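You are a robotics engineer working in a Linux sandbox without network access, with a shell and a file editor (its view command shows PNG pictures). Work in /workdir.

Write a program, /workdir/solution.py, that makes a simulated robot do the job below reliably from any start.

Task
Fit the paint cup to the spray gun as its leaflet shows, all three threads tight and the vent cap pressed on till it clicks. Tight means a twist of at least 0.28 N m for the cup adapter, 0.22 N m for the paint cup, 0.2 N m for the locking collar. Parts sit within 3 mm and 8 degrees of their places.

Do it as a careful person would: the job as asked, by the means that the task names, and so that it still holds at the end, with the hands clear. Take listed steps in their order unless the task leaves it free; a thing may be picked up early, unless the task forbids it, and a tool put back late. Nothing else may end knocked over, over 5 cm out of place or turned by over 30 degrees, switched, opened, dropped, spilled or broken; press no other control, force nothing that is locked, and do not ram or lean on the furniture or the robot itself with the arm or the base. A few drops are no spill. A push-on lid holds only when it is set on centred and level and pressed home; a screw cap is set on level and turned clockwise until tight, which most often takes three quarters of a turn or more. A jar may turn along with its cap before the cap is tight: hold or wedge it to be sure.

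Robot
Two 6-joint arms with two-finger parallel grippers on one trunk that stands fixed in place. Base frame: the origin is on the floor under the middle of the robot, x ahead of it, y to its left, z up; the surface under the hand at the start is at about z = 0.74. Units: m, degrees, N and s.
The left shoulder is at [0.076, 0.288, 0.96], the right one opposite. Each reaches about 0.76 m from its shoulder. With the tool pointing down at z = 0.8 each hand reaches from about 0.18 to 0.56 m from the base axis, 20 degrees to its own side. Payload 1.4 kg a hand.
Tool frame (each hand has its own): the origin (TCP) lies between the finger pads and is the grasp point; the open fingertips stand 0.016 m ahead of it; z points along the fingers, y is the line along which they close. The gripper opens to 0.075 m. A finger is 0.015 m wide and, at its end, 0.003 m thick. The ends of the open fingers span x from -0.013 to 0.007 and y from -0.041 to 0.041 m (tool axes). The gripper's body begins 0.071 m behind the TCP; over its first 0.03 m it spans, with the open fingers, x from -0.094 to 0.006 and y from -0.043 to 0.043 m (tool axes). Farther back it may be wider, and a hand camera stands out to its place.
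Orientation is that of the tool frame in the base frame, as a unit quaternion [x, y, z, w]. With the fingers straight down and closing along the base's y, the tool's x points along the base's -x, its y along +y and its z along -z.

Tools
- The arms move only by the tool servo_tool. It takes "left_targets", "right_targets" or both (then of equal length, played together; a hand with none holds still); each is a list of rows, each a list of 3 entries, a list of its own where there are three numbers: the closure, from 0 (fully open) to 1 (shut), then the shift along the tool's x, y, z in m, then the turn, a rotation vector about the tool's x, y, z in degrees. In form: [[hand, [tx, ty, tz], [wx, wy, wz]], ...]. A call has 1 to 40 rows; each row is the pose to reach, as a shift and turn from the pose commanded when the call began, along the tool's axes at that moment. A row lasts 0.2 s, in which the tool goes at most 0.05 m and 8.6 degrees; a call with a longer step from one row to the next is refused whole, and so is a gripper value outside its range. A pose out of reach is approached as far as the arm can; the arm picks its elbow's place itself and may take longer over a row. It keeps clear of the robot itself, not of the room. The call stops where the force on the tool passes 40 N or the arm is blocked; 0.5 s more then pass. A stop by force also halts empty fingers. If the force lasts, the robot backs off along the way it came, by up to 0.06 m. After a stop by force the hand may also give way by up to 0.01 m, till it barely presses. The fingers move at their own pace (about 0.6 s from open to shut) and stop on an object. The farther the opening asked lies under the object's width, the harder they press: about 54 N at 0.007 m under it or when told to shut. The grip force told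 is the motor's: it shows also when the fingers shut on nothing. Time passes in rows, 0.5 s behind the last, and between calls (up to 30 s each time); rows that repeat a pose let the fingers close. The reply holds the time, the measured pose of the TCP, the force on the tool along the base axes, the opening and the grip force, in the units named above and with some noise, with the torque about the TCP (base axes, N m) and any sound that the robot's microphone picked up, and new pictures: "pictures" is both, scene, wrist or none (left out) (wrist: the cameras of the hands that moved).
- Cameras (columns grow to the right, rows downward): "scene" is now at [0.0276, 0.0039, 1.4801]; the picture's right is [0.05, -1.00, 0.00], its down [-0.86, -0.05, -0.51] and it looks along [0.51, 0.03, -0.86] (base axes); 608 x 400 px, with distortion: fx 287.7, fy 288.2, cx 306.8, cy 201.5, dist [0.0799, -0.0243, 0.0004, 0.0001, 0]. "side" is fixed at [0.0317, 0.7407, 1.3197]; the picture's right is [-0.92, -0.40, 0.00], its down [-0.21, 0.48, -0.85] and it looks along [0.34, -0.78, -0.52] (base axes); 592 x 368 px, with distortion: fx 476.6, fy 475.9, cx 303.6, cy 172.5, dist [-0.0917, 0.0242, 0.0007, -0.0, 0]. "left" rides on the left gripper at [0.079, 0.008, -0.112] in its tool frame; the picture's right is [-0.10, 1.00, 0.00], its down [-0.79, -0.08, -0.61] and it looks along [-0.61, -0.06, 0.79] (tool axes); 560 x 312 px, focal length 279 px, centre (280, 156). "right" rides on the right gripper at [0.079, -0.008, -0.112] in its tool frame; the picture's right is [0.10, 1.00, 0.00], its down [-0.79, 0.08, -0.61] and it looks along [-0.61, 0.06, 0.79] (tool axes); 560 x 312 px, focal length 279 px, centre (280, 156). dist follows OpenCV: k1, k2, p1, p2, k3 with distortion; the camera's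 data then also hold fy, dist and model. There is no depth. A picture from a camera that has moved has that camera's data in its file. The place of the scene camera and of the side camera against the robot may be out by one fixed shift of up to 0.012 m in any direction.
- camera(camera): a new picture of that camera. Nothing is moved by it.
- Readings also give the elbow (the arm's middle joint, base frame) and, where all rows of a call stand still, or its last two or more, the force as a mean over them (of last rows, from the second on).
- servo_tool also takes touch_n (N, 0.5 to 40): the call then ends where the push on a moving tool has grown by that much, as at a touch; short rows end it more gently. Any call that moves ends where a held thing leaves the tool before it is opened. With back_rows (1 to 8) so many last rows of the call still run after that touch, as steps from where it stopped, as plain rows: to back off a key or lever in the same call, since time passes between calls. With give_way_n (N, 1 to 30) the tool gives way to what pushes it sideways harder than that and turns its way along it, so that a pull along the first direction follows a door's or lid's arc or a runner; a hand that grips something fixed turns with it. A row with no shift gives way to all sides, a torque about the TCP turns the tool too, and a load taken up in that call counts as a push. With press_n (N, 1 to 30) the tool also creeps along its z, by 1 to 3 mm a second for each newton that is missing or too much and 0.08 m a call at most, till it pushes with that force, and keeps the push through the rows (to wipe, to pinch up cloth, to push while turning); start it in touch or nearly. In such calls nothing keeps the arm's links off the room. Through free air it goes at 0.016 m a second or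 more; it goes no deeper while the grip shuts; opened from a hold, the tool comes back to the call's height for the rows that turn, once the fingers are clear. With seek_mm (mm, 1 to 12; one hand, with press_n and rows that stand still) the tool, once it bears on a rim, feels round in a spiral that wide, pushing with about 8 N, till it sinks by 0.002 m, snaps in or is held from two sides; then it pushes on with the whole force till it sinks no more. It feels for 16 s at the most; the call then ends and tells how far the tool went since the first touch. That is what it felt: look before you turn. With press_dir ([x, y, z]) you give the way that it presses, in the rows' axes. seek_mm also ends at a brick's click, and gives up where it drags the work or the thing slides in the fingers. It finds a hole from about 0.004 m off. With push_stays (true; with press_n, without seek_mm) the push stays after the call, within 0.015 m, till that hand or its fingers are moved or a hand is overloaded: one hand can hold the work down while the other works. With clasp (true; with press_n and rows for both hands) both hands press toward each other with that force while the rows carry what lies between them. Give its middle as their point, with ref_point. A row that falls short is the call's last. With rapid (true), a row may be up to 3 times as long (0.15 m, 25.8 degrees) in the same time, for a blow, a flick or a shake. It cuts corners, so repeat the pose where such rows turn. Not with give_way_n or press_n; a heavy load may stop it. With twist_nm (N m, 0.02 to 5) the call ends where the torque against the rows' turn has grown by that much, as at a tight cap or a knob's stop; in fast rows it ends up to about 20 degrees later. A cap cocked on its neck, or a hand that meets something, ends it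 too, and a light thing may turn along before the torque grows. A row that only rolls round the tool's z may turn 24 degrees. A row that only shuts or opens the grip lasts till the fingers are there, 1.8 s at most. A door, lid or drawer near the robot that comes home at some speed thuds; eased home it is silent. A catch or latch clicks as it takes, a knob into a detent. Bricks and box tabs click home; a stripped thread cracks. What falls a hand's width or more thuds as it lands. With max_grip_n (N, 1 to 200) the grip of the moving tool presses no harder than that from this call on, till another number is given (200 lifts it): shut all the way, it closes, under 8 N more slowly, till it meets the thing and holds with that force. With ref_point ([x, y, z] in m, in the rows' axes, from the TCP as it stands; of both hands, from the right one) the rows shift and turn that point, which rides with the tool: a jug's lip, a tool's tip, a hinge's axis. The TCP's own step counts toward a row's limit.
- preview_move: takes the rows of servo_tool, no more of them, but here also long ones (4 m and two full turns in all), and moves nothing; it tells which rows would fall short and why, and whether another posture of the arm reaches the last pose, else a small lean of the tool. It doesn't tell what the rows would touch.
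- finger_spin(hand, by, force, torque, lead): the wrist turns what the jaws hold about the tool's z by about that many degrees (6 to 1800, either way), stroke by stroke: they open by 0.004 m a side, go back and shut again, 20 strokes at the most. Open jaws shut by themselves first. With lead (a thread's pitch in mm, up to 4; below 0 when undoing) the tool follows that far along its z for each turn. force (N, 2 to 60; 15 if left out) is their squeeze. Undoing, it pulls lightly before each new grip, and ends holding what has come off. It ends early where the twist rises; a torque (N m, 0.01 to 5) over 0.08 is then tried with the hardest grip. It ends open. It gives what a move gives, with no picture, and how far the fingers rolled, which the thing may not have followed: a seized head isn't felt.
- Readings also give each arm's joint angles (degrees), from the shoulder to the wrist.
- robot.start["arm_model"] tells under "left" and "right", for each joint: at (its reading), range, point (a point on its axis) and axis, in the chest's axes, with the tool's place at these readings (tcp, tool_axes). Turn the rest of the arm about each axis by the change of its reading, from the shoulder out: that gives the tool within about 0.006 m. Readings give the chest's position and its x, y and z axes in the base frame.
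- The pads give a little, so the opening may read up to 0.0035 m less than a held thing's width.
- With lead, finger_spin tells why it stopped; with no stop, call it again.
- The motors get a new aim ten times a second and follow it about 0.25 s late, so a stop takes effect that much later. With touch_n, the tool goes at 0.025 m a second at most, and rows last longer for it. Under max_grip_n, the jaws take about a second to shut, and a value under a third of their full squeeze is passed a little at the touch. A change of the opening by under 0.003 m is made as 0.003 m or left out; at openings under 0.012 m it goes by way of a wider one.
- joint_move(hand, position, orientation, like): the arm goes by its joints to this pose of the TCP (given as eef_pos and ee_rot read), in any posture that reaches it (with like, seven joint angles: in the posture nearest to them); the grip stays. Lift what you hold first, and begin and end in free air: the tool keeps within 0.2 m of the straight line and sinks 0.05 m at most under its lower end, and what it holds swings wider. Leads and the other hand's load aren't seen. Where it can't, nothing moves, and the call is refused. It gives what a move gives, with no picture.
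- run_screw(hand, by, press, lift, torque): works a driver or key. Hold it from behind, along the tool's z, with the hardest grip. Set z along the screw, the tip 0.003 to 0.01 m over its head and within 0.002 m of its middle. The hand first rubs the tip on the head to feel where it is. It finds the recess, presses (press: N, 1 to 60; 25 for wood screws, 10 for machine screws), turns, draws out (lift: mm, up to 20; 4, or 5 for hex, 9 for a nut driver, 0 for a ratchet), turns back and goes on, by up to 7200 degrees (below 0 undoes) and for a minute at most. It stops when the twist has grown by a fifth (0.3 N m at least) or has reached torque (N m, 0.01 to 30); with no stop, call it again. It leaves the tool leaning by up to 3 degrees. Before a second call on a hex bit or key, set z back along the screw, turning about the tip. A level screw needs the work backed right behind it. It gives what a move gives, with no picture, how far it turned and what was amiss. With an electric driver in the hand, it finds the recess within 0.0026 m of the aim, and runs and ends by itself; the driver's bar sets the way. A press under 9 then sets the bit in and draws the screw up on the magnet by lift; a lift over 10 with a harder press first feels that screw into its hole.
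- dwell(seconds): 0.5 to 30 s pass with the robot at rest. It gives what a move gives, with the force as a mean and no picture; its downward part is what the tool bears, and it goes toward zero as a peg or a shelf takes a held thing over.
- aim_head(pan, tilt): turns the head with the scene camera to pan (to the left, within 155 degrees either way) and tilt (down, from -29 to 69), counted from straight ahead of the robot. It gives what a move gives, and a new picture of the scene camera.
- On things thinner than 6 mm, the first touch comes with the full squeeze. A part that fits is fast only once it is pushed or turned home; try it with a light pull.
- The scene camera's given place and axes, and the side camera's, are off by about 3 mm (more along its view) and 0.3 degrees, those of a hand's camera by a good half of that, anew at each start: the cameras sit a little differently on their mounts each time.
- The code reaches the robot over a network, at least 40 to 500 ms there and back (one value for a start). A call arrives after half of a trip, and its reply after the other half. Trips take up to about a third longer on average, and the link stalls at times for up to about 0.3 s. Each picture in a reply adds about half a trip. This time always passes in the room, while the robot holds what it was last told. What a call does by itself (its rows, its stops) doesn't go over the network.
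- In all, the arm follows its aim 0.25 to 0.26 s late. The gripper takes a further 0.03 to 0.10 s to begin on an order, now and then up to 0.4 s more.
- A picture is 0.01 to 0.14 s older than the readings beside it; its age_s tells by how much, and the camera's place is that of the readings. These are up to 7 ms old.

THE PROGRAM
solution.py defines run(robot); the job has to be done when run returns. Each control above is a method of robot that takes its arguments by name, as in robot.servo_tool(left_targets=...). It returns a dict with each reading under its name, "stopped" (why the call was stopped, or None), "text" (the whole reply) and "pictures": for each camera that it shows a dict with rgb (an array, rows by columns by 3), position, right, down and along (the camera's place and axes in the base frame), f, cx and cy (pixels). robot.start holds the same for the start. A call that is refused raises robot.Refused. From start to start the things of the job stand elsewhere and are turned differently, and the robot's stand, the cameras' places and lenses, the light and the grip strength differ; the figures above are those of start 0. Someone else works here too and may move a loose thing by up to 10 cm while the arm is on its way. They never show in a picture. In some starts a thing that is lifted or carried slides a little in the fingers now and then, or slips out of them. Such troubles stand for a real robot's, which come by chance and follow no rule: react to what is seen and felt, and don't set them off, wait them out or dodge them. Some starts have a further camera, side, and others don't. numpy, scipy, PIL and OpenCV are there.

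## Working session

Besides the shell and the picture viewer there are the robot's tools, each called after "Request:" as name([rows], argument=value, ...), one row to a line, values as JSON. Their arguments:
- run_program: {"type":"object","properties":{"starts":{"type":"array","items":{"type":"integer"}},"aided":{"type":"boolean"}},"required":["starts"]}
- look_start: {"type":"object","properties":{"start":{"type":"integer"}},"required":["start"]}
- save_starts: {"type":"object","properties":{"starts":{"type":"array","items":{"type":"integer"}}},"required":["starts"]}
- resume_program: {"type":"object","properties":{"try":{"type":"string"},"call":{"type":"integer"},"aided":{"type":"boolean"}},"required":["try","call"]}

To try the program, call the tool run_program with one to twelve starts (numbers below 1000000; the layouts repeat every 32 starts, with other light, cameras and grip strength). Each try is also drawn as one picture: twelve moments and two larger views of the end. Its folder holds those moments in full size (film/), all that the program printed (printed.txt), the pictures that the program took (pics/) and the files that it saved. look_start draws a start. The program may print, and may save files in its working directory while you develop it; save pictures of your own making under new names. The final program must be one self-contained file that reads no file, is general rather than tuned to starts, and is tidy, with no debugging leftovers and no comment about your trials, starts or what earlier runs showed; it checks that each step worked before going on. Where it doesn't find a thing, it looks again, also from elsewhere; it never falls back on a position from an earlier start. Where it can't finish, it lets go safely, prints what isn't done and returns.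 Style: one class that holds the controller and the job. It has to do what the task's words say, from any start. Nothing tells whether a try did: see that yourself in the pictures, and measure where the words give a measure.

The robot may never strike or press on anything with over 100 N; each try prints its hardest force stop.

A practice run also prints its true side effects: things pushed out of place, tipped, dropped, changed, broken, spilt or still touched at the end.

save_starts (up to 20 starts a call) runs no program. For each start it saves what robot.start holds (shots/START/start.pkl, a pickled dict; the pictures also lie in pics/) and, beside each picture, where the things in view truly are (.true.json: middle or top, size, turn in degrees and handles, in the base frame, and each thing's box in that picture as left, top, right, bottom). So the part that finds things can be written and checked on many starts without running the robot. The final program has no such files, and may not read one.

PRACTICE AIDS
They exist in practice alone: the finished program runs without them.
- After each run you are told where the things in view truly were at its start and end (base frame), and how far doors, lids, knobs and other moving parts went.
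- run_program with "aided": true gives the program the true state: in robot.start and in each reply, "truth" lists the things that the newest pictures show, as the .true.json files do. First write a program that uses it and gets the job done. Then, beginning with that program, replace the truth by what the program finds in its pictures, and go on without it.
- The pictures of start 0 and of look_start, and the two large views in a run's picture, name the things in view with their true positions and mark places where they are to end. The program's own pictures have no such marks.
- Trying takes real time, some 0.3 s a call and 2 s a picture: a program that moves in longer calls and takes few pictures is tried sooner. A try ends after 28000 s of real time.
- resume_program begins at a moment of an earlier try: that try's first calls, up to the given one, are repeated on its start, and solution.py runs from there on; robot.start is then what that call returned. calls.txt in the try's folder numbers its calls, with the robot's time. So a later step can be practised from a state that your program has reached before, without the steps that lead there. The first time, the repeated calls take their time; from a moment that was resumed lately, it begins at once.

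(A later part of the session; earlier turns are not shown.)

```bash
cd /workdir && cat devj.py; cat r1.py; cat parts.py
```

```text
from job import *
import pickle, os, json, copy, time, traceback
from PIL import Image
np.set_printoptions(precision=1,suppress=True,linewidth=200)
def truth_body(name,t,axis=UP):
    sh=PARTS[name].shape; return body(sh,np.array(t['centre'])-sh.middle*np.array(axis),axis)
def leaflet_block(t):
    x,y,z=t['centre']; ax=about(2,np.radians(t['yaw']+90)); foot=np.array([x,y,0.74])-ax@[0.0965,0,0]
    return box((0,-0.21,0),(0.05,0.21,0.3),foot,ax@about(1,np.radians(27)))
def draw(view,things,nudge=0,size=240,others=(),half=None,at=None):
    t=things[0]; at=middle(t) if at is None else at; c=project(view,at+nudge); half=(half or t.shape.reach*1.15)*view.focal/max(0.05,(at-view.eye)@view.axes[:,2])*(1+0.25*np.linalg.norm((c-view.centre)/view.focal)); s=size/2/half
    M=np.array([[-s,0,size/2+s*c[0]],[0,-s,size/2+s*c[1]]]) if view.camera in SIDE else np.array([[s,0,size/2-s*c[0]],[0,s,size/2-s*c[1]]])
    im=cv2.warpAffine(view.rgb,M,(size,size),flags=cv2.INTER_CUBIC); im=(255*(im/255.)**0.7).astype(np.uint8)
    for t in things:
        e=seen_outline(t,view,[o for o in list(things)+list(others) if o is not t]); uv=(project(view,t.origin+e.points+nudge))@M[:,:2].T+M[:,2]
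        for p,r in zip(uv,e.rim): cv2.circle(im,(int(round(p[0]*8)),int(round(p[1]*8))),5,(255,0,255) if r else (0,255,255),-1,8,3)
    return im
def sheet(ims,n=6,name='/workdir/tmp/m.png'):
    ims=list(ims)
    if not ims: return
    while len(ims)%n: ims.append(ims[0]*0)
    Image.fromarray(np.vstack([np.hstack(ims[i:i+n]) for i in range(0,len(ims),n)])).save(name)
SHAPES={'boss':BOSS,'spigot':SPIGOT,**{k:v.shape for k,v in PARTS.items()}}
class P(pickle.Pickler):
    def persistent_id(s,o):
        if isinstance(o,Record):
            for k,v in SHAPES.items():
                if o is v: return k
class U(pickle.Unpickler):
    def persistent_load(s,k): return SHAPES[k]
def dump(o,f):
    with open(f,'wb') as g: P(g).dump(o)
def undump(f):
    with open(f,'rb') as g: return U(g).load()
def revive(v):
    if isinstance(v.rgb,bytes): v.rgb=cv2.imdecode(np.frombuffer(v.rgb,np.uint8),1)
    v.image=cv2.GaussianBlur(v.rgb.astype(np.float32),(0,0),0.6); v.maps={}; return v
def short(k): return k.split()[-1]
NOISE=('left_','right_','clock','chest','head','left joints allow','right joints allow','hardest press','stops so far')
class Enough(Exception): pass
class Dev(SprayGunJob):
    cap,most,setbacks=2900,6,0
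    def __init__(s,robot):
        super().__init__(robot); s.T={}; s.n=0; s.ims=[]; s.views=[]; s.calls=[]; s.f=open('log.txt','w'); s.truth(); s.name=None; s.t0=time.time()
    def truth(s):
        for t in s.reply.get('truth',[]): s.T[t['name']]={**t,'n':s.n}
    def say(s,*a): print(f"[{s.n} {s.reply['clock']:.0f}]",*a,file=s.f,flush=True)
    def call(s,c,**k):
        r=super().call(c,**k); s.n+=1; s.truth(); s.calls.append((c,k,{a:b for a,b in r.items() if a not in('pictures','truth')},dict(s.aim)))
        t=[l for l in r['text'].split('\n') if l.strip() and not l.startswith(NOISE)]
        if t: s.say('   >',' | '.join(t)[:400])
        if r['clock']>s.cap or s.setbacks>s.most: raise Enough()
        return r
    def ask(s,c,**rows):
        r=super().ask(c,**rows)
        if c!='preview_move': return r
        t=r['text']; s.n+=1; s.calls.append(('preview',rows,dict(s.calls[-1][2] if s.calls else {}),dict(s.aim)))
        if 'short by' in t: s.say('   PREVIEW',' | '.join(l for l in t.split('\n') if l.strip() and not l.startswith(NOISE))[:300])
        return r
    def view(s,c,p):
        v=super().view(c,p); v.eye0=v.eye; v.n=s.n; w=copy.copy(v); w.stack=[copy.copy(t) for t in s.stack]; w.held={h:t and s.in_hand(h) for h,t in s.held.items()}; del w.image,w.maps; w.T=dict(s.T); w.name=s.name
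        w.rgb=cv2.imencode('.png',v.rgb)[1].tobytes(); w.loose={k:body(t.shape,t.origin,t.axis) for k,t in s.loose.items()}; s.views.append(w); return v
    def pic(s,im,text):
        cv2.putText(im,text,(2,12),0,0.42,(255,255,0)); s.ims.append(im)
    def off(s,name,t):
        if name not in s.T or 'spray gun' not in s.T: return ''
        return f"vs truth {((middle(t)-s.stack[0].origin)-(np.array(s.T[name]['centre'])-s.T['spray gun']['centre']-[0,0.017,0.046]))*1000} tilt {s.T[name]['tilt']} age {s.n-s.T[name]['n']}"
    def note(s,what,*a):
        if what=='inlet': s.say(what,a[0].origin*1000,'sup %.2f'%a[1],a[2],{h:np.degrees(e[:6]) for h,e in s.errors.items()})
        elif what=='spot':
            name,t,vs,near=a
            if t is None: return s.say('spot',short(name),'NONE',len(vs))
            s.say('close' if near else 'spot',short(name),'%.2f'%t.score,(middle(t)-s.stack[0].origin)*1000,'tilt %.0f'%degrees_between(t.axis,UP),s.off(name,t))
            if near:
                for v in vs: s.pic(draw(v,[t],size=200,half=t.shape.reach*1.4),f'{s.n} close {t.score:.2f}')
        elif what=='gone':
            if a[1]<0.4: s.say(what,short(a[0]),'%.2f'%a[1])
        elif what=='later':
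            if a[2]>a[1]+0.5 or a[2]>3: s.say(what,short(a[0]),'%.1f %.1f'%a[1:])
        elif what=='plan':
            G,c,pc=a; name,h,w,ax,g=G.name,G.hand,G.way[0],G.axes,G.goal; s.say(what,short(name),h,'r %.0f pitch %d level %.1f contact %.1f play %.0f cost %.1f/%.1f'%(w.radius*1000,w.pitch,w.level*1000,w.contact*1000,G.play*1000,pc,c),'z',ax[:,2]*100,'' if g is None else f'GOAL {(middle(g)-s.stack[0].origin)*1000} {g.axis*100}')
        elif what=='sight':
            sc,g,vs=a; s.say(what,'%.2f sup %.2f'%(sc,g.support),'moved',(g.pivot-g.first_pivot)*1000,'own',(g.pivot-vs[0].eye)*1000); s.pic(draw(vs[0],g.things[::-1],size=200,half=g.things[-1].shape.reach*1.4),f'{s.n} sight {sc:.2f}')
        elif what=='grip':
            h,t,own,w=a; o=s.in_hand(h); d=(middle(t)-middle(o))*1000; s.gripnote=f"own {t.score:.2f} {degrees_between(t.axis,o.axis):.0f} {np.linalg.norm(d):.1f}"
            if not w:
                s.say('grip',s.gripnote,s.off(s.held[h].name,t))
                if np.linalg.norm(d)>4 or degrees_between(t.axis,o.axis)>4: s.pic(draw(own,[t],size=200,half=t.shape.reach*1.4),f'{s.n} grip {t.score:.2f}')
        elif what=='line':
            name,t,vs,h=a; side,ht,lean=s.offset(name,t)
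            s.say(what,short(name),s.gripnote,'at',(side+ht*UP)*1000,'lean %.1f'%lean,'gun',np.degrees(s.stack[0].axis[:2]),s.off(name,t))
            for v in vs: s.pic(draw(v,[t]+s.stack,size=200,at=t.origin,half=max(0.025,t.shape.reach*1.2)),f'{s.n} {short(name)}')
        elif what=='inspect':
            name,t,vs=a; sc=t.score; side,ht,lean=s.offset(name,t)
            s.say(what,short(name),'%.2f'%sc,'at',(side+ht*UP)*1000,'lean %.1f'%lean,'gun',np.degrees(s.stack[0].axis[:2]),s.off(name,t))
            for v in vs: s.pic(draw(v,[t]+s.stack,size=200,half=max(0.025,t.shape.reach*1.3)),f'{s.n} insp {sc:.2f}')
        elif what=='turning': p=a[0]; s.say(what,p.hand,'pitch',p.pitch,'level %.1f'%(p.level*1000),'arc',p.arc)
        else: s.say(what,*a); s.setbacks+=what=='SETBACK'
    def show(s,h,tag=''):
        p,R=s.read_pose(h); r=s.reply; x=''
        if s.held[h]: x=(s.in_hand(h).origin-s.seat(s.held[h].name).origin)*1000
        s.say(tag,'part',x,'tcp',s.pose(h)[0]*1000,'lag',(p-s.aim[h][0])*1000,'F',r[h+'_ft_force'],'T',r[h+'_torque'],'w',r[h+'_grip_width'],r[h+'_finger_force'])
    def fit_part(s,name):
        s.name=name; s.checkpoint(); s.say('====',name,'real %.0f'%(time.time()-s.t0)); return super().fit_part(name)
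    def checkpoint(s,**extra):
        dump(({k:v for k,v in vars(s).items() if k not in('robot','reply','ims','views','calls','f','t0')},extra),f'cp{s.n}.pkl')
    def restore(s,f):
        d,extra=undump(f); vars(s).update(d); return extra
    def close(s):
        dump(s.views,'views.pkl'); pickle.dump(s.calls,open('calls.pkl','wb'))
        for i in range(0,len(s.ims),35): sheet(s.ims[i:i+35],7,f'sheet{i//35}.png')
    def go(s,f=None):
        try: (f or s.run)()
        except Enough: s.say('CAPPED'); print('capped')
        except BaseException: s.say('CRASH',traceback.format_exc()); raise
        finally: s.say('END real %.0f'%(time.time()-s.t0)); s.close()
from devj import *
import glob,sys,time
def load(f):
    s=SprayGunJob.__new__(SprayGunJob); vars(s).update(undump(f)[0]); s.note=lambda *a:None; return s
def first_cp(d): return sorted(glob.glob(d+'/cp*.pkl'),key=lambda f:int(f.split('cp')[-1][:-4]))
def both(s,name):
    out=[]
    def note(what,G,c,pc): out.append(f"{G.hand[0]} p{G.way[0].pitch:.0f} c{G.way[0].contact*1000:.1f} play{G.play*1000:.0f} pick {pc:.1f} tot {c:.1f}"+(' GOAL' if G.goal else ''))
    s.note=note
    for onto in (True,False):
        t=time.process_time()
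        try: s.plan_grip(name,onto); out[-1]+=f' {time.process_time()-t:.0f}s'
        except NoWay as e: out.append(str(e))
        if onto and len(out) and 'pick' in out[0] and (float(out[0].split('pick')[1].split()[0])<1.5 and ' p-' not in out[0] or 'GOAL' in out[0]): return None
    return ' || '.join(out)
if __name__=='__main__':
    seen={}
    for d in sorted(glob.glob('runs/02[3567]_start*')+glob.glob('runs/030_start*'))[::-1]:
        seen.setdefault(int(d.split('start')[1])%32,d)
    for lay in sorted(seen)[int(sys.argv[1])::2]:
        cps=first_cp(seen[lay])
        if not cps: continue
        s=load(cps[0]); s.shunned=[]
        for name in PARTS:
            if name in s.loose:
                r=both(s,name)
                if r: print(lay,short(name),'tilt %.0f'%degrees_between(s.loose[name].axis,UP),r,flush=True)
                del s.loose[name]
            s.stack.append(s.seat(name))
from vis import *

# ---------------------------------------------------------------- the kit, in the leaflet's order
# Colours are ranges of hue (degrees), saturation and brightness.
ANY = (-999, 999)
RED, ORANGE = ((-15, 17), (0.4, 9), ANY), ((16, 33), (0.52, 9), ANY)
BRASS, YELLOW = ((27, 50), (0.6, 9), ANY), ((39, 62), (0.54, 9), ANY)
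GREEN, BLUE = ((68, 150), (0.25, 9), ANY), ((205, 245), (0.3, 9), ANY)
WHITE, GREY, BLACK = (ANY, (-9, 0.24), (0.45, 9)), (ANY, (-9, 0.2), (0.12, 0.78)), (ANY, (-9, 0.4), (-9, 0.36))
WOOD, STEEL = ((22, 48), (0.22, 0.62), (0.2, 9)), (ANY, (-9, 0.25), ANY)
PINCH = np.array([-0.001, 0.0, 0.010])
FINGER_CORNERS = np.array([[0.006, 0, 0.016], [-0.007, 0, 0.016], [0.007, 0, 0], [-0.02, 0, -0.003]])


def ways_to_pinch(shape, bands, lowest):
    """Grips on a part: the radius pinched, the fingers' angle to its axis, the level on that axis between
    the pads, how long the line of contact is, and whether the fingertips stay high enough to seat the part."""
    rows = []
    for number, (radius, low, high) in enumerate(bands):
        band, shut, opened = np.arange(low, high + 1e-6, 0.0005), *hand_balls(2 * radius + np.array([0.002, 0.012]))
        for pitch in range(-180, 180, 10 if number else 5):
            up = pointing(0, pitch)[2]
            least = lowest + ((PINCH - FINGER_CORNERS) @ up).max()
            for level in least + np.arange(-25, 15) * max(0.0015, (high - low) / (4 if number else 9)):
                x, _, z = (PINCH + (band - level)[:, None] * up).T
                contact = 0.0005 * ((x > -0.008) & (x < 0.006) & (z > -0.012) & (z < 0.0155)).sum()
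                thing = body(shape, PINCH - level * up, up)
                if contact >= 0.004 and all((distance(thing, balls) - HAND_BALLS[:, 3]).min() > room
                                            for balls, room in ((shut, 0), (opened, 0.003))):
                    rows.append((radius, pitch, level, contact, number == 0 and level >= least and abs(pitch) <= 90))
    return np.rec.fromrecords(rows, names="radius, pitch, level, contact, seats")


def part(colour, profile, seat, entry, bands, lowest, proud=0, twist=0.0, turns=0, clicks=False):
    """Lengths in mm. The part's foot is `seat` over the inlet's boss when home, `entry` where it meets its mate,
    and `proud` of its seat before it is screwed or pressed. Bands to pinch are radius, from and to; these and
    the `lowest` the fingertips may go count from the foot."""
    shape = solid(profile, colour)
    return Record(shape=shape, seat=seat / 1000, entry=(entry - seat) / 1000, proud=proud / 1000, twist=twist,
                  turns=turns, clicks=clicks, grips=ways_to_pinch(shape, np.array(bands) / 1000, lowest / 1000))


BOSS = solid([(0, -11), (10.8, -11), (10.8, 0), (0, 0)], RED)
SPIGOT = solid([(3.4, 0), (6, 0), (6, 14.6), (4.8, 16), (3.4, 16)], STEEL)
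PARTS = {
    "sealing ring": part(GREEN, [(6.1, 0), (10.9, 0), (10.9, 8), (6.1, 8)],
                         seat=0, entry=16, bands=[(10.9, 0, 8)], lowest=1.2),
    "cup adapter": part(BRASS, [(6.3, 0), (13.4, 0), (13.4, 14), (9.3, 14), (9.3, 26), (6.3, 26)],
                        seat=8, entry=16, bands=[(13.4, 0, 14), (9.3, 14, 26)], lowest=2, proud=3, twist=0.28, turns=3),
    "plug filter": part(ORANGE, [(0, 0), (4.9, 0), (6, 1.1), (6, 3.8), (6, 10), (6, 14), (6, 20.2), (6, 22.9),
                                 (4.9, 24), (0, 24)],
                        seat=22, entry=34, bands=[(6, 1, 23)], lowest=13),
    "paint cup": part(GREY, [(9.4, 0), (13.1, 0), (13.1, 12.3), (25.7, 22.3), (25.7, 62), (22.9, 62), (22.9, 22.6),
                             (9.4, 20)],
                      seat=22, entry=34, bands=[(25.7, 23, 62), (13.1, 0, 12)], lowest=26, proud=4,
                      twist=0.22, turns=2),
    "cup liner": part(WHITE, [(0, 0), (20.7, 0), (22.7, 2), (22.7, 36), (26, 36), (26, 45), (20.1, 45), (20.1, 3),
                              (0, 3)],
                      seat=48, entry=80.3, bands=[(26, 36, 45), (22.7, 4, 35)], lowest=35),
    "paint strainer": part(YELLOW, [(16.7, 0), (19.8, 0), (19.8, 8.8), (25.9, 8.8), (25.9, 17), (16.7, 17)],
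                           seat=84.2, entry=93, bands=[(25.9, 8.8, 17)], lowest=8),
    "cup lid": part(BLUE, [(0, 0), (16.3, 0), (16.3, 6), (25.9, 6), (25.9, 9.8), (10.7, 9.8), (10.7, 20.5),
                           (5.5, 20.5), (5.5, 27.7), (4.6, 29), (0, 29)],
                    seat=95.2, entry=101.2, bands=[(10.7, 9.8, 20.5), (25.9, 6, 10)], lowest=11.5),
    "locking collar": part(BLACK, [(26.5, 0), (29.1, 0), (29.1, 37), (17.7, 37), (17.7, 32.5), (26.5, 32.5)],
                           seat=72.5, entry=105, bands=[(29.1, 0, 37)], lowest=4, proud=6, twist=0.2, turns=2),
    "vent cap": part(RED, [(5.8, 0), (9.9, 0), (9.9, 11.8), (8, 14), (0, 14), (0, 11), (5.8, 11)],
                     seat=115.7, entry=124.2, bands=[(9.9, 0, 12)], lowest=2, proud=3, clicks=True),
}
```

```bash
cd /workdir && cat vis.py
```

```text
from geo import *

# ---------------------------------------------------------------- turned parts and their outlines
CELL = 0.00025


def solid(profile, colour):
    """A solid of revolution from its (radius, height) corners in mm, listed anticlockwise."""
    corners = np.array(profile, float) / 1000
    low, high, radius = corners[:, 1].min(), corners[:, 1].max(), corners[:, 0].max()
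    steps = np.roll(corners, -1, axis=0) - corners
    r, z = np.meshgrid(np.arange(0, radius + 0.02, CELL), np.arange(low - 0.02, high + 0.02, CELL), indexing="ij")
    field, inside = np.full(r.shape, 1.0), np.zeros(r.shape, bool)
    for (r0, z0), (dr, dz) in zip(corners, steps):
        if r0 == 0 and dr == 0:
            continue
        t = np.clip(((r - r0) * dr + (z - z0) * dz) / (dr * dr + dz * dz), 0, 1)
        field = np.minimum(field, np.hypot(r - r0 - t * dr, z - z0 - t * dz))
        if dz:
            inside ^= ((z0 > z) != (z0 + dz > z)) & (r < r0 + (z - z0) * dr / dz)
    return Record(corners=corners, steps=steps, normals=unit(steps[:, ::-1] * [1, -1]), low=low, high=high,
                  radius=radius, middle=(low + high) / 2, reach=np.hypot(radius, (high - low) / 2),
                  field=np.where(inside, -field, field).astype(np.float32), samples={}, colour=colour,
                  two_way=np.allclose(*(sorted(map(tuple, np.c_[corners[:, 0], z].round(5)))
                                        for z in (corners[:, 1], low + high - corners[:, 1]))))


def body(shape, origin, axis=UP):
    return Record(shape=shape, origin=np.array(origin, float), axis=np.array(axis, float))


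def middle(thing):
    return thing.origin + thing.shape.middle * thing.axis


def distance(thing, points):
    """Signed distance of points from a body's surface."""
    shape, offset = thing.shape, points - thing.origin
    z = offset @ thing.axis
    i = np.sqrt(np.maximum(np.einsum("...i,...i", offset, offset) - z * z, 0)) / CELL
    j = (z - shape.low + 0.02) / CELL
    ic, jc = np.minimum(i, shape.field.shape[0] - 1), np.clip(j, 0, shape.field.shape[1] - 1)
    return shape.field[(ic + 0.5).astype(int), (jc + 0.5).astype(int)] + np.hypot(i - ic, j - jc) * CELL


def hidden(points, rays, thing, count=40):
    """Which rays, leaving the points, pass through the body."""
    offset = middle(thing) - points
    along = np.einsum("ni,ni->n", offset, rays)
    half = np.sqrt(np.maximum(thing.shape.reach ** 2 - np.einsum("ni,ni->n", offset, offset) + along ** 2, 0))
    near = np.flatnonzero((half > 0) & (along + half > 0))
    result = np.zeros(len(points), bool)
    if len(near):
        t = np.linspace(np.maximum(along - half, 0.0005)[near], (along + half)[near], count, axis=1)
        result[near] = distance(thing, points[near, None] + t[..., None] * rays[near, None]).min(1) < -0.00022
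    return result


def outline_samples(shape, spacing):
    """Rows of (corner, share of the next side, angle or nan for a side's own limb)."""
    if spacing not in shape.samples:
        rows = []
        for i, ((r, _), step) in enumerate(zip(shape.corners, shape.steps)):
            if r > 0:
                n = max(10, int(2 * np.pi * r / spacing))
                rows += [(i, 0, (k + 0.5) * 2 * np.pi / n, 0) for k in range(n)]
            if shape.normals[i, 0] > 0.1:
                n = int(np.linalg.norm(step) / spacing + 0.3)
                rows += [(i, (k + 0.5) / n, 0, side) for k in range(n) for side in (-1, 1)]
        shape.samples[spacing] = np.array(rows).T
    return shape.samples[spacing]


def outline(thing, eye, spacing):
    """The edges of a body that an eye sees, in the body's own axes (u, v, axis)."""
    shape, frame = thing.shape, np.array([*across(thing.axis), thing.axis])
    eye = frame @ (eye - thing.origin)
    out, bearing = np.hypot(*eye[:2]) + 1e-9, np.arctan2(eye[1], eye[0])
    index, share, angle, side = outline_samples(shape, spacing)
    index = index.astype(int)
    r, z = (shape.corners[index] + share[:, None] * shape.steps[index]).T
    after, before = shape.normals[index], shape.normals[index - 1]
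    limb = side != 0
    cos = (after[:, 0] * r - after[:, 1] * (eye[2] - z)) / (np.maximum(after[:, 0], 0.01) * out)
    angle = np.where(limb, side * np.arccos(np.clip(cos, -1, 1)), angle)
    facing = [n[:, 0] * (out * np.cos(angle) - r) + n[:, 1] * (eye[2] - z) > 0 for n in (before, after)]
    convex = before[:, 0] * after[:, 1] - before[:, 1] * after[:, 0] > 0
    crease = facing[0] & facing[1] & ~limb
    keep = np.where(limb, np.abs(cos) < 1, crease | (convex & (facing[0] | facing[1])))
    radial = np.c_[np.cos(angle + bearing), np.sin(angle + bearing), np.zeros(len(r))]
    points = radial * r[:, None] + z[:, None] * UP
    keep[keep] = ~hidden(points[keep], unit(eye - points[keep]), body(shape, np.zeros(3)))
    tangent = np.where(limb[:, None], radial * -after[:, 1:] + after[:, :1] * UP, np.cross(UP, radial))
    mean = np.where(limb[:, None], after, after + before)
    normal = radial * mean[:, :1] + mean[:, 1:] * UP
    points, tangent, normal = points[keep], tangent[keep], unit(normal[keep])
    beside = points + 0.001 * normal
    rim = ~crease[keep] & ~hidden(beside, unit(beside - eye), body(shape, np.zeros(3)), 24)
    return Record(points=points @ frame, tangent=tangent @ frame, normal=normal @ frame, rim=rim)


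def hand_distance(points, width):
    """Rough signed distance of points, in tool axes, from the two fingers and their rail."""
    x, y, z = points[..., 0], np.abs(points[..., 1]) - width / 2, points[..., 2]
    finger = np.maximum.reduce([-y, y - finger_thickness(z), z - 0.016, x - 0.007, 0.7 * (finger_back(z) - x),
                                -0.085 - z])
    rail = np.maximum.reduce([z + 0.06, -0.09 - z, x - 0.008, -0.1 - x, y + width / 2 - 0.062])
    return np.minimum(finger, rail)


def behind_hand(points, eye, hand):
    """Which points a hand (place, axes, opening) hides from the eye."""
    place, axes, width = hand
    points, eye = (points - place) @ axes, (eye - place) @ axes
    result = np.zeros(len(points), bool)
    for level in width / 2 + np.array([0, 0.003, 0.008, 0.014, 0.02]):
        for side in (-1, 1):
            t = (side * (level + 1e-5) - points[:, 1]) / (eye[1] - points[:, 1] + 1e-9)
            crossing = points + t[:, None] * (eye - points)
            crossing[:, 1] = side * (level + 0.0015)
            result |= (t > 0) & (t < 1) & (hand_distance(crossing, width) < 0.0012)
    for level in (-0.06, -0.085):
        t = (level - points[:, 2]) / (eye[2] - points[:, 2] + 1e-9)
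        result |= (t > 0) & (t < 1) & (hand_distance(points + t[:, None] * (eye - points), width) < 0.002)
    return result


def behind_box(points, eye, block):
    start, way = (points - block.centre) @ block.axes, (eye - points) @ block.axes
    crossings = (np.array([[-1], [1]])[..., None] * (block.half - 0.003) - start) / (way + 1e-12)
    enter, leave = crossings.min(0).max(1), crossings.max(0).min(1)
    return (enter < leave) & (enter > 0) & (enter < 1)


def in_sight(view, points):
    """Which points show in a view, past the hands and the fixed things."""
    keep = in_picture(view, project(view, points)) & ((points - view.eye) @ view.axes[:, 2] > 0.03)
    for block in view.blocks:
        keep[keep] = ~behind_box(points[keep], view.eye, block)
    for hand in view.hands:
        near = segment_distance(view.eye, points, hand[0] - 0.04 * hand[1][:, 2]) < 0.14
        keep[keep & near] = ~behind_hand(points[keep & near], view.eye, hand)
    return keep


def project(view, points):
    local = (points - view.eye) @ view.axes
    return local[..., :2] / np.maximum(local[..., 2:], 0.01) * view.focal + view.centre


def in_picture(view, pixels, margin=3):
    height, width = view.rgb.shape[:2]
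    return ((pixels > margin) & (pixels < [width - 1 - margin, height - 1 - margin])).all(-1)


def sample(image, pixels):
    """The image's values at an array of pixel places, rows by columns by 2."""
    return cv2.remap(image, pixels.astype(np.float32), None, cv2.INTER_LINEAR, borderMode=cv2.BORDER_REPLICATE)


def seen_outline(thing, view, others=(), pixels=3.0):
    """The part of a body's outline that shows in a view, past the hands and other bodies."""
    metres = pixels * np.linalg.norm(middle(thing) - view.eye) / view.focal
    edge = outline(thing, view.eye, 0.001 * 1.5 ** round(np.log(metres / 0.001) / np.log(1.5)))
    points = thing.origin + edge.points
    keep, edge.whole = in_sight(view, points), len(points)
    for other in others:
        keep[keep] = ~hidden(points[keep], unit(view.eye - points[keep]), other, 24)
    for name, value in vars(edge).items():
        if name != "whole":
            setattr(edge, name, value[keep])
    return edge


def edge_map(view):
    """Per pixel, how clear an edge it is, as a vector at twice the edge normal's angle."""
    if "edges" not in view.maps:
        mixed = view.image @ np.float32([[1 / 3, 0.87, -0.5], [1 / 3, -0.87, -0.5], [1 / 3, 0, 1]])
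        dx, dy = (cv2.Sobel(mixed, -1, *order, scale=1 / 8) for order in ((1, 0), (0, 1)))
        xx, yy, xy = (dx * dx).sum(2), (dy * dy).sum(2), (dx * dy).sum(2)
        strength = np.sqrt(xx + yy) + 1e-6
        crest = (strength / cv2.dilate(strength, np.ones((3, 3)))) ** 2
        clear = crest * strength / (strength + 0.03 * cv2.blur(mixed[..., 0], (5, 5)) + 1.5)
        view.maps["edges"] = np.dstack([xx - yy, 2 * xy]) * (clear / strength ** 2)[..., None]
    return view.maps["edges"]


def colour_map(view, colour):
    """Per pixel, from 0 to 1, how well it suits a colour: ranges of hue, saturation and brightness."""
    if colour not in view.maps:
        hue, saturation, value = cv2.split(cv2.cvtColor(view.image / np.float32(255), cv2.COLOR_RGB2HSV))
        saturation = saturation * value / (value + 0.03)
        suits = np.ones_like(hue)
        for level, (low, high), soft in zip(((hue + 60) % 360 - 60, saturation, value), colour, (6, 0.12, 0.1)):
            suits *= np.clip(0.5 + np.minimum(level - low, high - level) / soft, 0, 1)
        view.maps[colour] = suits
    return view.maps[colour]


def response(thing, view, others, radius):
    """How well a body's outline and colour suit the picture, for each shift of up to so many pixels."""
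    edge = seen_outline(thing, view, others)
    if len(edge.points) < 4:
        return np.zeros((2 * radius + 1,) * 2, np.float32), 0, edge.whole
    pixels, normals, _ = outline_pixels(view, thing.origin + edge.points, edge)
    low = np.floor(pixels.min(0)).astype(int) - 3
    size = np.ceil(pixels.max(0)).astype(int) + 4 - low
    stencil = np.zeros((size[1], size[0], 3), np.float32)
    marks = [(pixels, 0, normals[:, 0] ** 2 - normals[:, 1] ** 2), (pixels, 1, 2 * normals.prod(1)),
             (pixels - 1.5 * normals, 2, 0.2 + 0.2 * edge.rim), (pixels + 2 * normals, 2, -0.3 * edge.rim)]
    even = 1 / (np.exp(8 * (normals @ normals.T - 1)).sum(1) + 0.03 * len(pixels))
    for places, channel, weights in marks:
        column, row = np.round(places - low).astype(int).T
        np.add.at(stencil, (row, column, channel), weights * even / even.mean())
    cut = np.float32([[1, 0, radius - low[0]], [0, 1, radius - low[1]]])
    patch = np.dstack([cv2.warpAffine(layer, cut, tuple(size + 2 * radius), flags=cv2.INTER_NEAREST)
                       for layer in (edge_map(view), colour_map(view, thing.shape.colour))])
    return cv2.matchTemplate(patch, stencil, cv2.TM_CCORR), len(pixels), edge.whole


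def best_shift(terms, span, everything):
    """The shift, up to a span, that suits the pictures best; a term is bodies, a view and the shift's sign."""
    steps = np.linspace(-span, span, 21)
    shifts = np.column_stack(combinations(steps, steps, steps))
    shifts = shifts[np.linalg.norm(shifts, axis=1) < 1.05 * span]
    total, count = np.zeros(len(shifts)), 10
    for things, view, sign in terms:
        pivot = middle(things[-1])
        moves = project(view, pivot + sign * shifts) - project(view, pivot)
        radius = int(min(np.abs(moves).max(), 90)) + 2
        found = [response(thing, view, [t for t in everything if t is not thing], radius) for thing in things]
        blur = 0.6 + (0.5 * view.slack + 0.03 * span) * view.focal / np.linalg.norm(pivot - view.eye)
        scores = cv2.GaussianBlur(sum(one[0] for one in found), (0, 0), 0.7)
        scores = cv2.GaussianBlur(cv2.dilate(scores, np.ones((2 * int(blur / 1.5) + 1,) * 2)), (0, 0), blur / 2)
        total += sample(scores, moves[None] + radius)[0]
        count += sum(one[1] for one in found)
    total = total / count - 0.03 * (shifts ** 2).sum(1) / span ** 2
    return shifts[total.argmax()], total.max()


def search(things, views, span, others=()):
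    """Shift bodies together, by up to a span, to where they suit all the views best."""
    shift, score = best_shift([(things, view, 1) for view in views], span, [*things, *others])
    for thing in things:
        thing.origin = thing.origin + shift
    return score


def outline_pixels(view, points, edge):
    """An outline in a picture: its pixels, outward normals, and how far a shift of a point moves it along them."""
    pixels = project(view, points)
    normals = unit((project(view, points + 0.0005 * edge.tangent) - pixels)[:, ::-1] * [1, -1])
    local = (points - view.eye) @ view.axes
    pull = np.c_[normals, -(normals * local[:, :2]).sum(1) / local[:, 2]] @ view.axes.T * (view.focal / local[:, 2:])
    sign = np.where((pull * edge.normal).sum(1) < 0, -1.0, 1.0)[:, None]
    return pixels, normals * sign, pull * sign


def edge_offsets(view, pixels, normals, reach):
    """Look along each normal for a step in the picture: its offset in pixels and how clear it is."""
    pitch = 0.5 if reach <= 4 else 1.0
    offsets = np.arange(-reach - 2 * pitch, reach + 2.1 * pitch, pitch)
    line = pixels[:, None] + offsets[:, None] * normals[:, None]
    sideways = (normals[:, ::-1] * [1, -1])[:, None]
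    values = sum(sample(view.image, line + k * sideways) for k in (-1.0, 0.0, 1.0)) / 3
    slope = (values[:, 2:] - values[:, :-2]) / (2 * pitch)
    grey = slope.mean(2)
    strength = np.sqrt(grey ** 2 + 1.5 * ((slope - grey[..., None]) ** 2).sum(2))
    left, mid, right = strength[:, :-2], strength[:, 1:-1], strength[:, 2:]
    clear = mid / (mid + 0.03 * values[:, 2:-2].mean((1, 2))[:, None] + 1.5)
    merit = clear * ((mid >= left) & (mid > right)) * np.exp(-0.5 * (offsets[2:-2] / (0.6 * reach)) ** 2)
    rows, best = np.arange(len(pixels)), merit.argmax(1)
    left, mid, right = left[rows, best], mid[rows, best], right[rows, best]
    fine = np.clip(0.5 * (right - left) / np.maximum(2 * mid - left - right, 1e-6), -0.5, 0.5)
    return offsets[best + 2] + fine * pitch, clear[rows, best] * (merit[rows, best] > 0)


def group(things, spread=0.01, lean=20.0):
    """Bodies that move as one, with how far (m, degrees) they may be from where they are now."""
    pivot = middle(things[-1])
    return Record(things=things, pivot=pivot, first_pivot=pivot, first_axis=things[0].axis,
                  spread=spread, lean=np.radians(lean), support=0.0)


def displace(things, shift, turn, pivot):
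    for thing in things:
        thing.origin, thing.axis = pivot + shift + turn @ (thing.origin - pivot), turn @ thing.axis


def fit(groups, views, reaches=(4, 3, 2, 2), others=(), nudges=0.0):
    """Move the groups until their outlines lie on the pictures' edges; each camera may give a little."""
    first = 5 * len(groups)
    nudges, edges = np.zeros((len(views), 3)) + nudges, {}
    everything = [thing for one in groups for thing in one.things] + list(others)
    for step, reach in enumerate(reaches):
        normal, pulls = np.zeros((first + nudges.size,) * 2), np.zeros(first + nudges.size)
        for g, one in enumerate(groups):
            u, v = across(one.things[0].axis)
            matched, count = 0.0, 5
            for k, view in enumerate(views):
                columns = np.r_[5 * g:5 * g + 5, first + 3 * k:first + 3 * k + 3]
                for thing in one.things:
                    key = id(thing), k
                    if step % 2 == 0:
                        rest = [other for other in everything if other is not thing]
                        edges[key] = seen_outline(thing, view, rest, 4.0 if reach > 4 else 2.5), thing.axis
                    edge, axis = edges[key]
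                    if len(edge.points) < 4:
                        continue
                    points = thing.origin + edge.points @ rot(swing(axis, thing.axis)).T
                    pixels, normals, pull = outline_pixels(view, points + nudges[k], edge)
                    offset, clear = edge_offsets(view, pixels, normals, reach)
                    weight = 4 * (clear / reach) ** 2 / (1 + (offset / (0.3 * reach)) ** 2) ** 2
                    lever = np.cross(points - one.pivot, pull)
                    slope = np.c_[pull, lever @ u, lever @ v, pull]
                    normal[np.ix_(columns, columns)] += (slope.T * weight) @ slope
                    pulls[columns] += slope.T @ (weight * offset)
                    matched, count = matched + clear @ np.exp(-offset ** 2), count + len(offset)
            one.support = matched / count
            back, own = swing(one.things[0].axis, one.first_axis), np.arange(5 * g, 5 * g + 5)
            prior = np.r_[np.ones(3) * one.spread, one.lean, one.lean] ** -2.0
            normal[own, own] += prior
            pulls[own] += prior * np.r_[one.first_pivot - one.pivot, back @ u, back @ v]
        prior, own = np.repeat([view.slack for view in views], 3) ** -2.0, np.arange(first, len(pulls))
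        normal[own, own] += prior
        pulls[own] -= prior * nudges.ravel()
        change = np.linalg.solve(normal, pulls)
        nudges += change[first:].reshape(-1, 3)
        for one, step_of in zip(groups, change[:first].reshape(-1, 5)):
            displace(one.things, step_of[:3], rot(step_of[3:] @ np.array(across(one.things[0].axis))), one.pivot)
            one.pivot = one.pivot + step_of[:3]
    return nudges


def line_up(held, stack, own, watching, span):
    """Measure a held body against a stack, in its own hand's view and in views from the other hand."""
    everything = [held, *stack]
    shift = best_shift([(stack, own, -1)] + [([held], view, 1) for view in watching], span, everything)[0]
    for thing in stack:
        thing.origin = thing.origin - shift
    for view in watching:
        view.eye, view.slack = view.eye - shift, 0.003
    groups, own.slack = [group(stack, 0.002, 0.7), group([held], 0.002, 6)], 0.0002
    groups[0].first_axis = UP
    for view, nudge in zip([own, *watching], fit(groups, [own, *watching], (3, 2, 2, 1.5, 1.5))):
        view.eye = view.eye - nudge
```

```bash
cd /workdir && cat q11.py q10.py; sed -n 149,232p runs/032_start522/log.txt | sed -E 's/ tcp \[[^]]*\]//; s/ +/ /g' | cut -c1-200
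```

```text
import glob,re,collections,numpy as np
rows=[]
for f in sorted(glob.glob('runs/0[23]*/log.txt')):
    run=f.split('/')[1]
    if int(run[:3])<25: continue
    for l in open(f):
        m=re.search(r'\[(\d+) \d+\] line (\w+) own ([\d.-]+) (\d+) ([\d.]+) at .* lean ([\d.]+) .*vs truth \[([^\]]*)\] tilt (\d+) age (\d+)',l)
        if m: rows.append((m[2],float(m[3]),int(m[4]),float(m[6]),int(m[8]),np.array(m[7].split(),float),run,int(m[1])))
for name in 'ring adapter filter cup liner strainer lid collar cap'.split():
    r=[x for x in rows if x[0]==name]; print(name,len(r),np.percentile([x[1] for x in r],[0,2,10,50,90]).round(2))
for x in rows:
    if abs(x[3]-x[4])>6 or np.abs(x[5]).max()>5: print(x)
import glob,re
n=0
for f in sorted(glob.glob('runs/0[23]*/log.txt')):
    run=f.split('/')[1]
    if int(run[:3])<22: continue
    L=open(f).read().split('\n'); n+=1
    gx=[l for l in L if ' inlet ' in l]
    for i,l in enumerate(L):
        m=re.search(r'SETBACK the \w+ (\w+) slipped',l)
        if not m: continue
        prev=[k.split()[2] for k in L[:i] if k.startswith('[') and '   >' not in k][-3:]
        nxt=[k for k in L[i+1:] if re.search(rf'(close|inspect) {m[1]} 0\.[4-9]',k)][:1]
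        print(run,gx[0].split('inlet')[1][:8] if gx else '',m[1],prev,re.sub(r' +',' ',nxt[0].split(']',1)[1][:62]) if nxt else None)
print(n)
[508 1027] line liner own 0.72 0 0.0 at [-3.5 0.4 49.5] lean 0.4 gun [ 0.6 -0.2] vs truth [ 1.6 -2. 1. ] tilt 1 age 0
[510 1032] hover part [ 0.2 -0.5 33.8] lag [-0.8 -0. 2.2] F [-0.4, 0.9, 0.0] T [-0.01, -0.01, 0.0] w 0.0483 24.9
[511 1034] dab 9 part [ 2. -1.8 32.3] lag [ 0.4 -1.1 7.1] F [0.1, -0.4, 2.8] T [0.05, 0.1, -0.02] w 0.0483 24.0
[512 1037] dab 8 part [ 2.6 -1.7 32. ] lag [ 1.7 -1.8 6.8] F [0.2, -1.2, 3.6] T [0.07, 0.03, 0.01] w 0.0483 23.9
[513 1040] dab 7 part [ 2.4 -1.8 31.6] lag [ 2.7 -2.6 6.2] F [0.9, -1.8, 3.6] T [0.03, 0.05, 0.01] w 0.0483 23.4
[514 1042] dab 6 part [ 2.9 -1.8 31.5] lag [ 4. -3.3 6.1] F [0.4, -1.0, 3.7] T [0.08, 0.02, 0.0] w 0.0483 23.4
[515 1045] dab 5 part [ 2.4 -2.4 31.6] lag [ 4.5 -4.6 6.1] F [0.9, -1.1, 3.0] T [0.09, 0.05, 0.02] w 0.0483 23.7
[516 1047] dab 4 part [ 1.3 -0.9 33.8] lag [ 4.5 -4.2 8.3] F [2.1, -1.3, 3.5] T [0.03, 0.04, 0.01] w 0.0483 23.8
[517 1050] dab 3 part [-1.9 0.8 34.8] lag [ 2.2 -3. 9.3] F [-0.1, -0.7, 6.1] T [0.04, 0.09, -0.02] w 0.0483 23.7
[518 1052] dab 2 part [-3.2 2.3 35.9] lag [-0.1 -1.2 10.4] F [-0.4, 0.3, 4.0] T [0.01, 0.08, 0.0] w 0.0483 24.2
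[519 1055] dab 1 part [-3.3 2.1 35.8] lag [-1.7 -0.2 10.4] F [-0.1, 0.6, 4.4] T [-0.01, 0.07, 0.03] w 0.0483 23.6
[520 1057] dab 0 part [-1.8 1.1 35.1] lag [-1.9 -0.3 9.9] F [0.3, 0.7, 4.3] T [0.03, 0.08, -0.02] w 0.0483 24.0
[528 1071] line liner own 0.55 0 3.8 at [-4.8 3.6 38.2] lean 0.5 gun [ 0.6 -0.2] vs truth [ 1.3 -0.6 2.7] tilt 9 age 0
[530 1076] hover part [ 1.2 -0.6 35.9] lag [-0.5 0. 2.5] F [1.7, -0.6, 0.4] T [-0.03, 0.0, 0.03] w 0.0483 24.0
[531 1077] hover part [ 1.2 -0.4 34.1] lag [ 0.4 -0.3 2.4] F [1.3, 0.6, 2.5] T [0.06, 0.07, 0.01] w 0.0483 24.0
[532 1080] dab 9 part [ 3.2 -2.1 32.3] lag [ 1.8 -1.7 7.3] F [0.9, 0.1, 4.3] T [0.04, 0.01, 0.01] w 0.0483 23.4
[533 1082] dab 8 part [ 2.5 -1.4 33.3] lag [ 2.5 -2. 8.2] F [-0.5, -1.6, 1.0] T [0.02, 0.04, 0.01] w 0.0483 23.4
[534 1085] dab 7 part [ 1.8 -1.2 33.4] lag [ 2.6 -2.4 8.3] F [0.4, 0.0, 3.1] T [0.0, 0.08, -0.01] w 0.0483 23.4
[535 1087] dab 6 part [ 0.2 -0.6 34. ] lag [ 1.9 -2.3 8.9] F [1.3, -0.1, 5.1] T [0.04, 0.12, -0.02] w 0.0483 22.8
[536 1090] dab 5 part [ 0.4 -0.5 34. ] lag [ 1.9 -2.5 8.9] F [0.0, 0.1, 3.2] T [0.0, 0.08, 0.01] w 0.0483 23.2
[537 1092] dab 4 part [ 2.1 -1.1 33.6] lag [ 3.4 -3.1 8.4] F [0.2, -1.0, 3.8] T [0.02, 0.08, 0.01] w 0.0483 22.8
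[538 1095] dab 3 part [-0.7 0.4 34.5] lag [ 1.6 -2.2 9.3] F [0.8, -0.2, 2.8] T [0.02, 0.06, 0.01] w 0.0483 23.2
[539 1097] dab 2 part [ 0.5 -0.1 34.2] lag [ 2.3 -2.5 9. ] F [0.6, -0.3, 4.1] T [0.0, 0.07, 0.02] w 0.0483 23.2
[540 1100] dab 1 part [ 0.9 -0.4 34.1] lag [ 2.6 -2.8 8.9] F [0.6, -0.1, 2.1] T [0.01, 0.05, 0.04] w 0.0481 23.2
[541 1102] dab 0 part [ 0.2 -0.5 33.9] lag [ 2.3 -3. 8.7] F [1.2, 0.6, 3.1] T [-0.04, 0.07, -0.02] w 0.0481 23.0
[549 1116] line liner own 0.31 0 6.3 at [-5.9 2.9 30.5] lean 1.4 gun [ 0.7 -0.2] vs truth [ 5. -5. -8.] tilt 37 age 0
[551 1121] hover part [ 0.4 0.7 32.7] lag [-0.8 0.8 -0.5] F [0.1, -0.5, 1.1] T [-0.02, 0.01, -0.01] w 0.0481 23.0
[552 1123] hover part [ 0.9 -0. 33. ] lag [-0.2 0.7 -1.8] F [-1.0, 0.0, -0.8] T [0.03, 0.06, -0.03] w 0.0481 22.5
[553 1125] dab 9 part [ 0.6 -0.4 27.3] lag [-0.1 0.3 -1.8] F [0.5, 0.2, 0.1] T [0.0, 0.01, -0.03] w 0.0481 23.2
[554 1127] sink 7.4 part [ 2.2 -1.8 24.6] lag [ 0.7 -0.4 5.5] F [0.1, -0.7, 2.6] T [0.04, 0.07, -0.02] w 0.0481 22.5
[555 1129] sink 13.0 part [ 7.3 -6.1 20.1] lag [ 5.5 -4.7 11.1] F [1.6, -0.6, 5.8] T [0.0, 0.13, 0.0] w 0.0481 22.6
[563 1144] line liner own 0.37 8 24.2 at [ 8.7 -13.7 -2.6] lean 11.8 gun [ 0.4 -0.3] vs truth [ 5. -9.8 -33.6] tilt 40 age 0
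[572 1165] line liner own 0.31 0 3.6 at [ 4.7 -4.6 43. ] lean 2.4 gun [ 0.9 -0.1] vs truth [ 5.5 -8.4 -34.5] tilt 50 age 0
[574 1170] hover part [-0.5 0.1 35.9] lag [-5. 0.9 -3.2] F [-0.7, -0.3, -1.2] T [-0.01, -0.03, -0.02] w 0.0481 22.8
[575 1172] hover part [ 1.2 -0.2 35.8] lag [-4.5 0.8 -1.7] F [0.0, 0.1, -0.3] T [0.04, -0.04, 0.02] w 0.0481 22.9
[576 1175] dab 9 part [ 1.6 -1. 24. ] lag [-3.1 -0.6 -5. ] F [2.3, -1.5, 0.5] T [0.0, 0.01, -0.04] w 0.0481 22.6
[577 1177] sink 0.0 part [ 1.1 0.4 13.3] lag [-2.4 0.2 -5.7] F [2.6, -0.7, 0.6] T [0.0, 0.0, -0.01] w 0.0481 22.6
[578 1179] sink 0.3 part [ 0.6 -0.8 7. ] lag [-2.4 -0.7 -5.4] F [3.5, -1.4, 0.8] T [0.01, 0.05, -0.01] w 0.0481 22.4
[579 1180] sink 0.5 part [0.5 0.4 3.7] lag [-2.1 0.1 -5.2] F [1.5, -0.7, 0.5] T [0.0, 0.02, 0.03] w 0.0481 23.4
[580 1181] sink 3.4 part [1.1 0.6 3.6] lag [-1.6 0.7 -2.3] F [2.7, -1.8, 2.9] T [0.04, 0.01, 0.05] w 0.0481 23.0
[581 1183] sink 6.0 part [ 0.8 -0.6 3.1] lag [-1.7 0.1 0.3] F [0.6, -0.8, 2.6] T [0.03, 0.0, 0.0] w 0.0481 22.6
[582 1184] sink 8.8 part [ 1.4 -1.1 2.9] lag [-1.4 -0.4 3.1] F [0.6, -1.3, 4.2] T [0.08, 0.04, 0.0] w 0.0481 22.6
[590 1200] line liner own 0.41 0 1.0 at [ 3.6 -4.9 0. ] lean 4.2 gun [ 0.8 -0.1] vs truth [ 6.2 -10. -36.5] tilt 49 age 0
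[592 1205] > left hand out of reach, approached as far as the arm can: row 1 (row 1: joint 4 at its end (1 is at the shoulder); short by 0.004 m and 0.0 degrees)
[592 1205] hover part [-3. 1.8 32.6] lag [0. 0. 0.] F [-1.9, 0.3, -1.0] T [0.01, 0.0, 0.05] w 0.0481 23.1
[593 1207] hover part [-0.6 -0.9 32.7] lag [-1.3 -0.6 -1.6] F [1.2, -0.7, 0.8] T [0.0, 0.05, 0.0] w 0.0481 22.4
[594 1209] dab 9 part [ 1.3 -0.3 29.6] lag [ 0.2 -0.4 0.8] F [-0.7, 0.0, 0.1] T [-0.03, 0.01, 0.01] w 0.0481 22.7
[595 1211] sink 0.0 part [ 0.2 -0. 15.5] lag [ 0.5 -0.6 -3.4] F [-0.2, 1.1, 0.2] T [-0.02, 0.02, 0.0] w 0.0481 23.2
[596 1213] sink 0.8 part [ 0.1 -0.1 8.5] lag [ 0.4 -0.7 -2.6] F [0.9, -0.7, -0.3] T [0.01, 0.04, 0.02] w 0.0481 23.0
[597 1214] sink 0.1 part [ 0.2 -0.2 3.6] lag [ 0.7 -0.8 -3.2] F [-0.8, -0.7, 1.1] T [-0.01, 0.03, 0.04] w 0.0481 22.5
[598 1216] sink 0.8 part [ 0.3 -0.9 1.3] lag [ 0.3 -1.3 -2.5] F [-1.2, -1.0, -0.3] T [0.05, 0.0, -0.02] w 0.0481 22.9
[599 1217] sink 3.8 part [0.5 0.1 1.3] lag [ 0.9 -0.9 0.5] F [0.5, -1.3, 2.0] T [0.0, 0.0, -0.02] w 0.0481 22.8
[600 1218] sink 6.7 part [1.3 0.2 1.2] lag [ 1.2 -0.5 3.4] F [2.3, -2.1, 4.2] T [0.07, 0.04, 0.03] w 0.0481 22.6
[608 1236] line liner own 0.44 0 7.0 at [ 1.4 -2.5 -9.2] lean 0.8 gun [0.8 0.2] vs truth [ 5.3 -10. -47.8] tilt 53 age 0
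[619 1257] inspect liner 0.57 at [-8.6 12.5 40.6] lean 60.6 gun [ 0.8 -0.3] vs truth [ 2.1 -1. 0.4] tilt 61 age 0
[619 1257] plan liner right r 26 pitch 50 level 44.2 contact 9.5 play 20 cost 1.4/3.2 z [ 12. 36.6 -92.3] 
[624 1275] sight 0.47 sup 0.64 moved [-0.2 3.7 3.4] own [ 72. 34.5 -156.4]
[627 1280] shut part lag [ 1.6 -1.5 -1.1] F [0.8, 1.1, 2.2] T [0.0, 0.01, -0.01] w 0.0483 20.9
[634 1296] line liner own 0.75 0 6.2 at [-7.7 13. 40.2] lean 60.7 gun [0.4 0.1] vs truth [ 1.4 -0.7 0.2] tilt 59 age 0
[636 1302] SETBACK the cup liner cannot be held upright over the gun in this grip
[638 1306] SETBACK the left arm found no clear way
[640 1312] SETBACK the left arm found no clear way
[642 1317] SETBACK the left arm found no clear way
[644 1323] SETBACK the left arm found no clear way
[646 1329] SETBACK the left arm found no clear way
[653 1353] grip own 0.35 0 0.0 vs truth [ 1.5 1.4 -0. ] tilt 2 age 0
[655 1356] sink 0.4 part [ -18. -282.4 -146.2] lag [ 1.8 -2.3 0.2] F [1.1, -0.1, 1.0] T [0.0, 0.03, -0.04] w 0.0483 21.2
[656 1358] sink 1.0 part [ -18.3 -282.1 -148.9] lag [ 1.6 -2.1 0.7] F [0.2, 0.3, 0.4] T [0.02, 0.0, 0.0] w 0.0483 20.9
[657 1359] sink 1.1 part [ -17.6 -281.6 -151.7] lag [ 2.2 -1.6 0.9] F [0.3, 0.4, 1.2] T [-0.05, 0.0, -0.02] w 0.0483 20.8
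[658 1360] sink 1.0 part [ -18.3 -281.8 -154.9] lag [ 1.6 -1.8 0.7] F [-0.1, 0.1, 0.9] T [-0.04, -0.03, 0.0] w 0.0483 20.9
[659 1362] sink 0.2 part [ -18.2 -281.5 -158.7] lag [ 1.6 -1.4 -0.1] F [-0.8, 0.4, 0.5] T [0.01, 0.01, 0.01] w 0.0483 20.9
[660 1363] sink 0.0 part [ -18.1 -281.8 -161.9] lag [ 1.8 -1.8 -0.3] F [-0.4, -1.8, 1.1] T [0.0, 0.01, -0.01] w 0.0483 21.2
[661 1364] sink 2.7 part [ -15.9 -280.8 -162.2] lag [ 3.4 -1. 2.4] F [0.4, 0.8, 1.0] T [-0.01, 0.02, 0.0] w 0.0483 20.8
[662 1366] sink 5.1 part [ -14.2 -279.8 -162.8] lag [ 4.7 -0.1 4.7] F [0.1, 0.4, 2.3] T [-0.05, 0.06, 0.0] w 0.0483 20.9
[663 1367] sink 7.9 part [ -10.6 -278.8 -163. ] lag [7.7 0.5 7.5] F [-0.4, 1.3, 2.7] T [-0.08, 0.03, -0.06] w 0.0478 24.8
[664 1369] sink 10.6 part [ -7.6 -278.6 -163.3] lag [10.1 0.6 10.2] F [-1.4, -0.1, 4.3] T [-0.09, 0.06, -0.01] w 0.0478 24.7
[673 1383] close liner 0.74 [ -12.9 -281.6 -88.5] tilt 1 vs truth [-2.9 -0.6 3.5] tilt 0 age 0
[673 1383] plan liner right r 26 pitch 50 level 44.2 contact 9.5 play 20 cost 0.0/1.8 z [ 65. 37.7 -66. ] 
[676 1404] sight 0.51 sup 0.71 moved [ 0. 0.2 -2.1] own [119. 80.9 -76.9]
[679 1409] shut part lag [ 1.9 -2.1 -0.3] F [0.3, 0.2, 0.7] T [-0.04, 0.06, 0.0] w 0.0476 22.1
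[682 1413] grip own 0.28 0 1.7 vs truth [-1.8 -1.9 0.4] tilt 0 age 0
[684 1417] > heard: thud | stopped in row 8 (right hand): the held thing left the tool; the commanded pose is now the measured one
[684 1417] SETBACK the cup liner slipped out of the fingers
[686 1421] CAPPED
```

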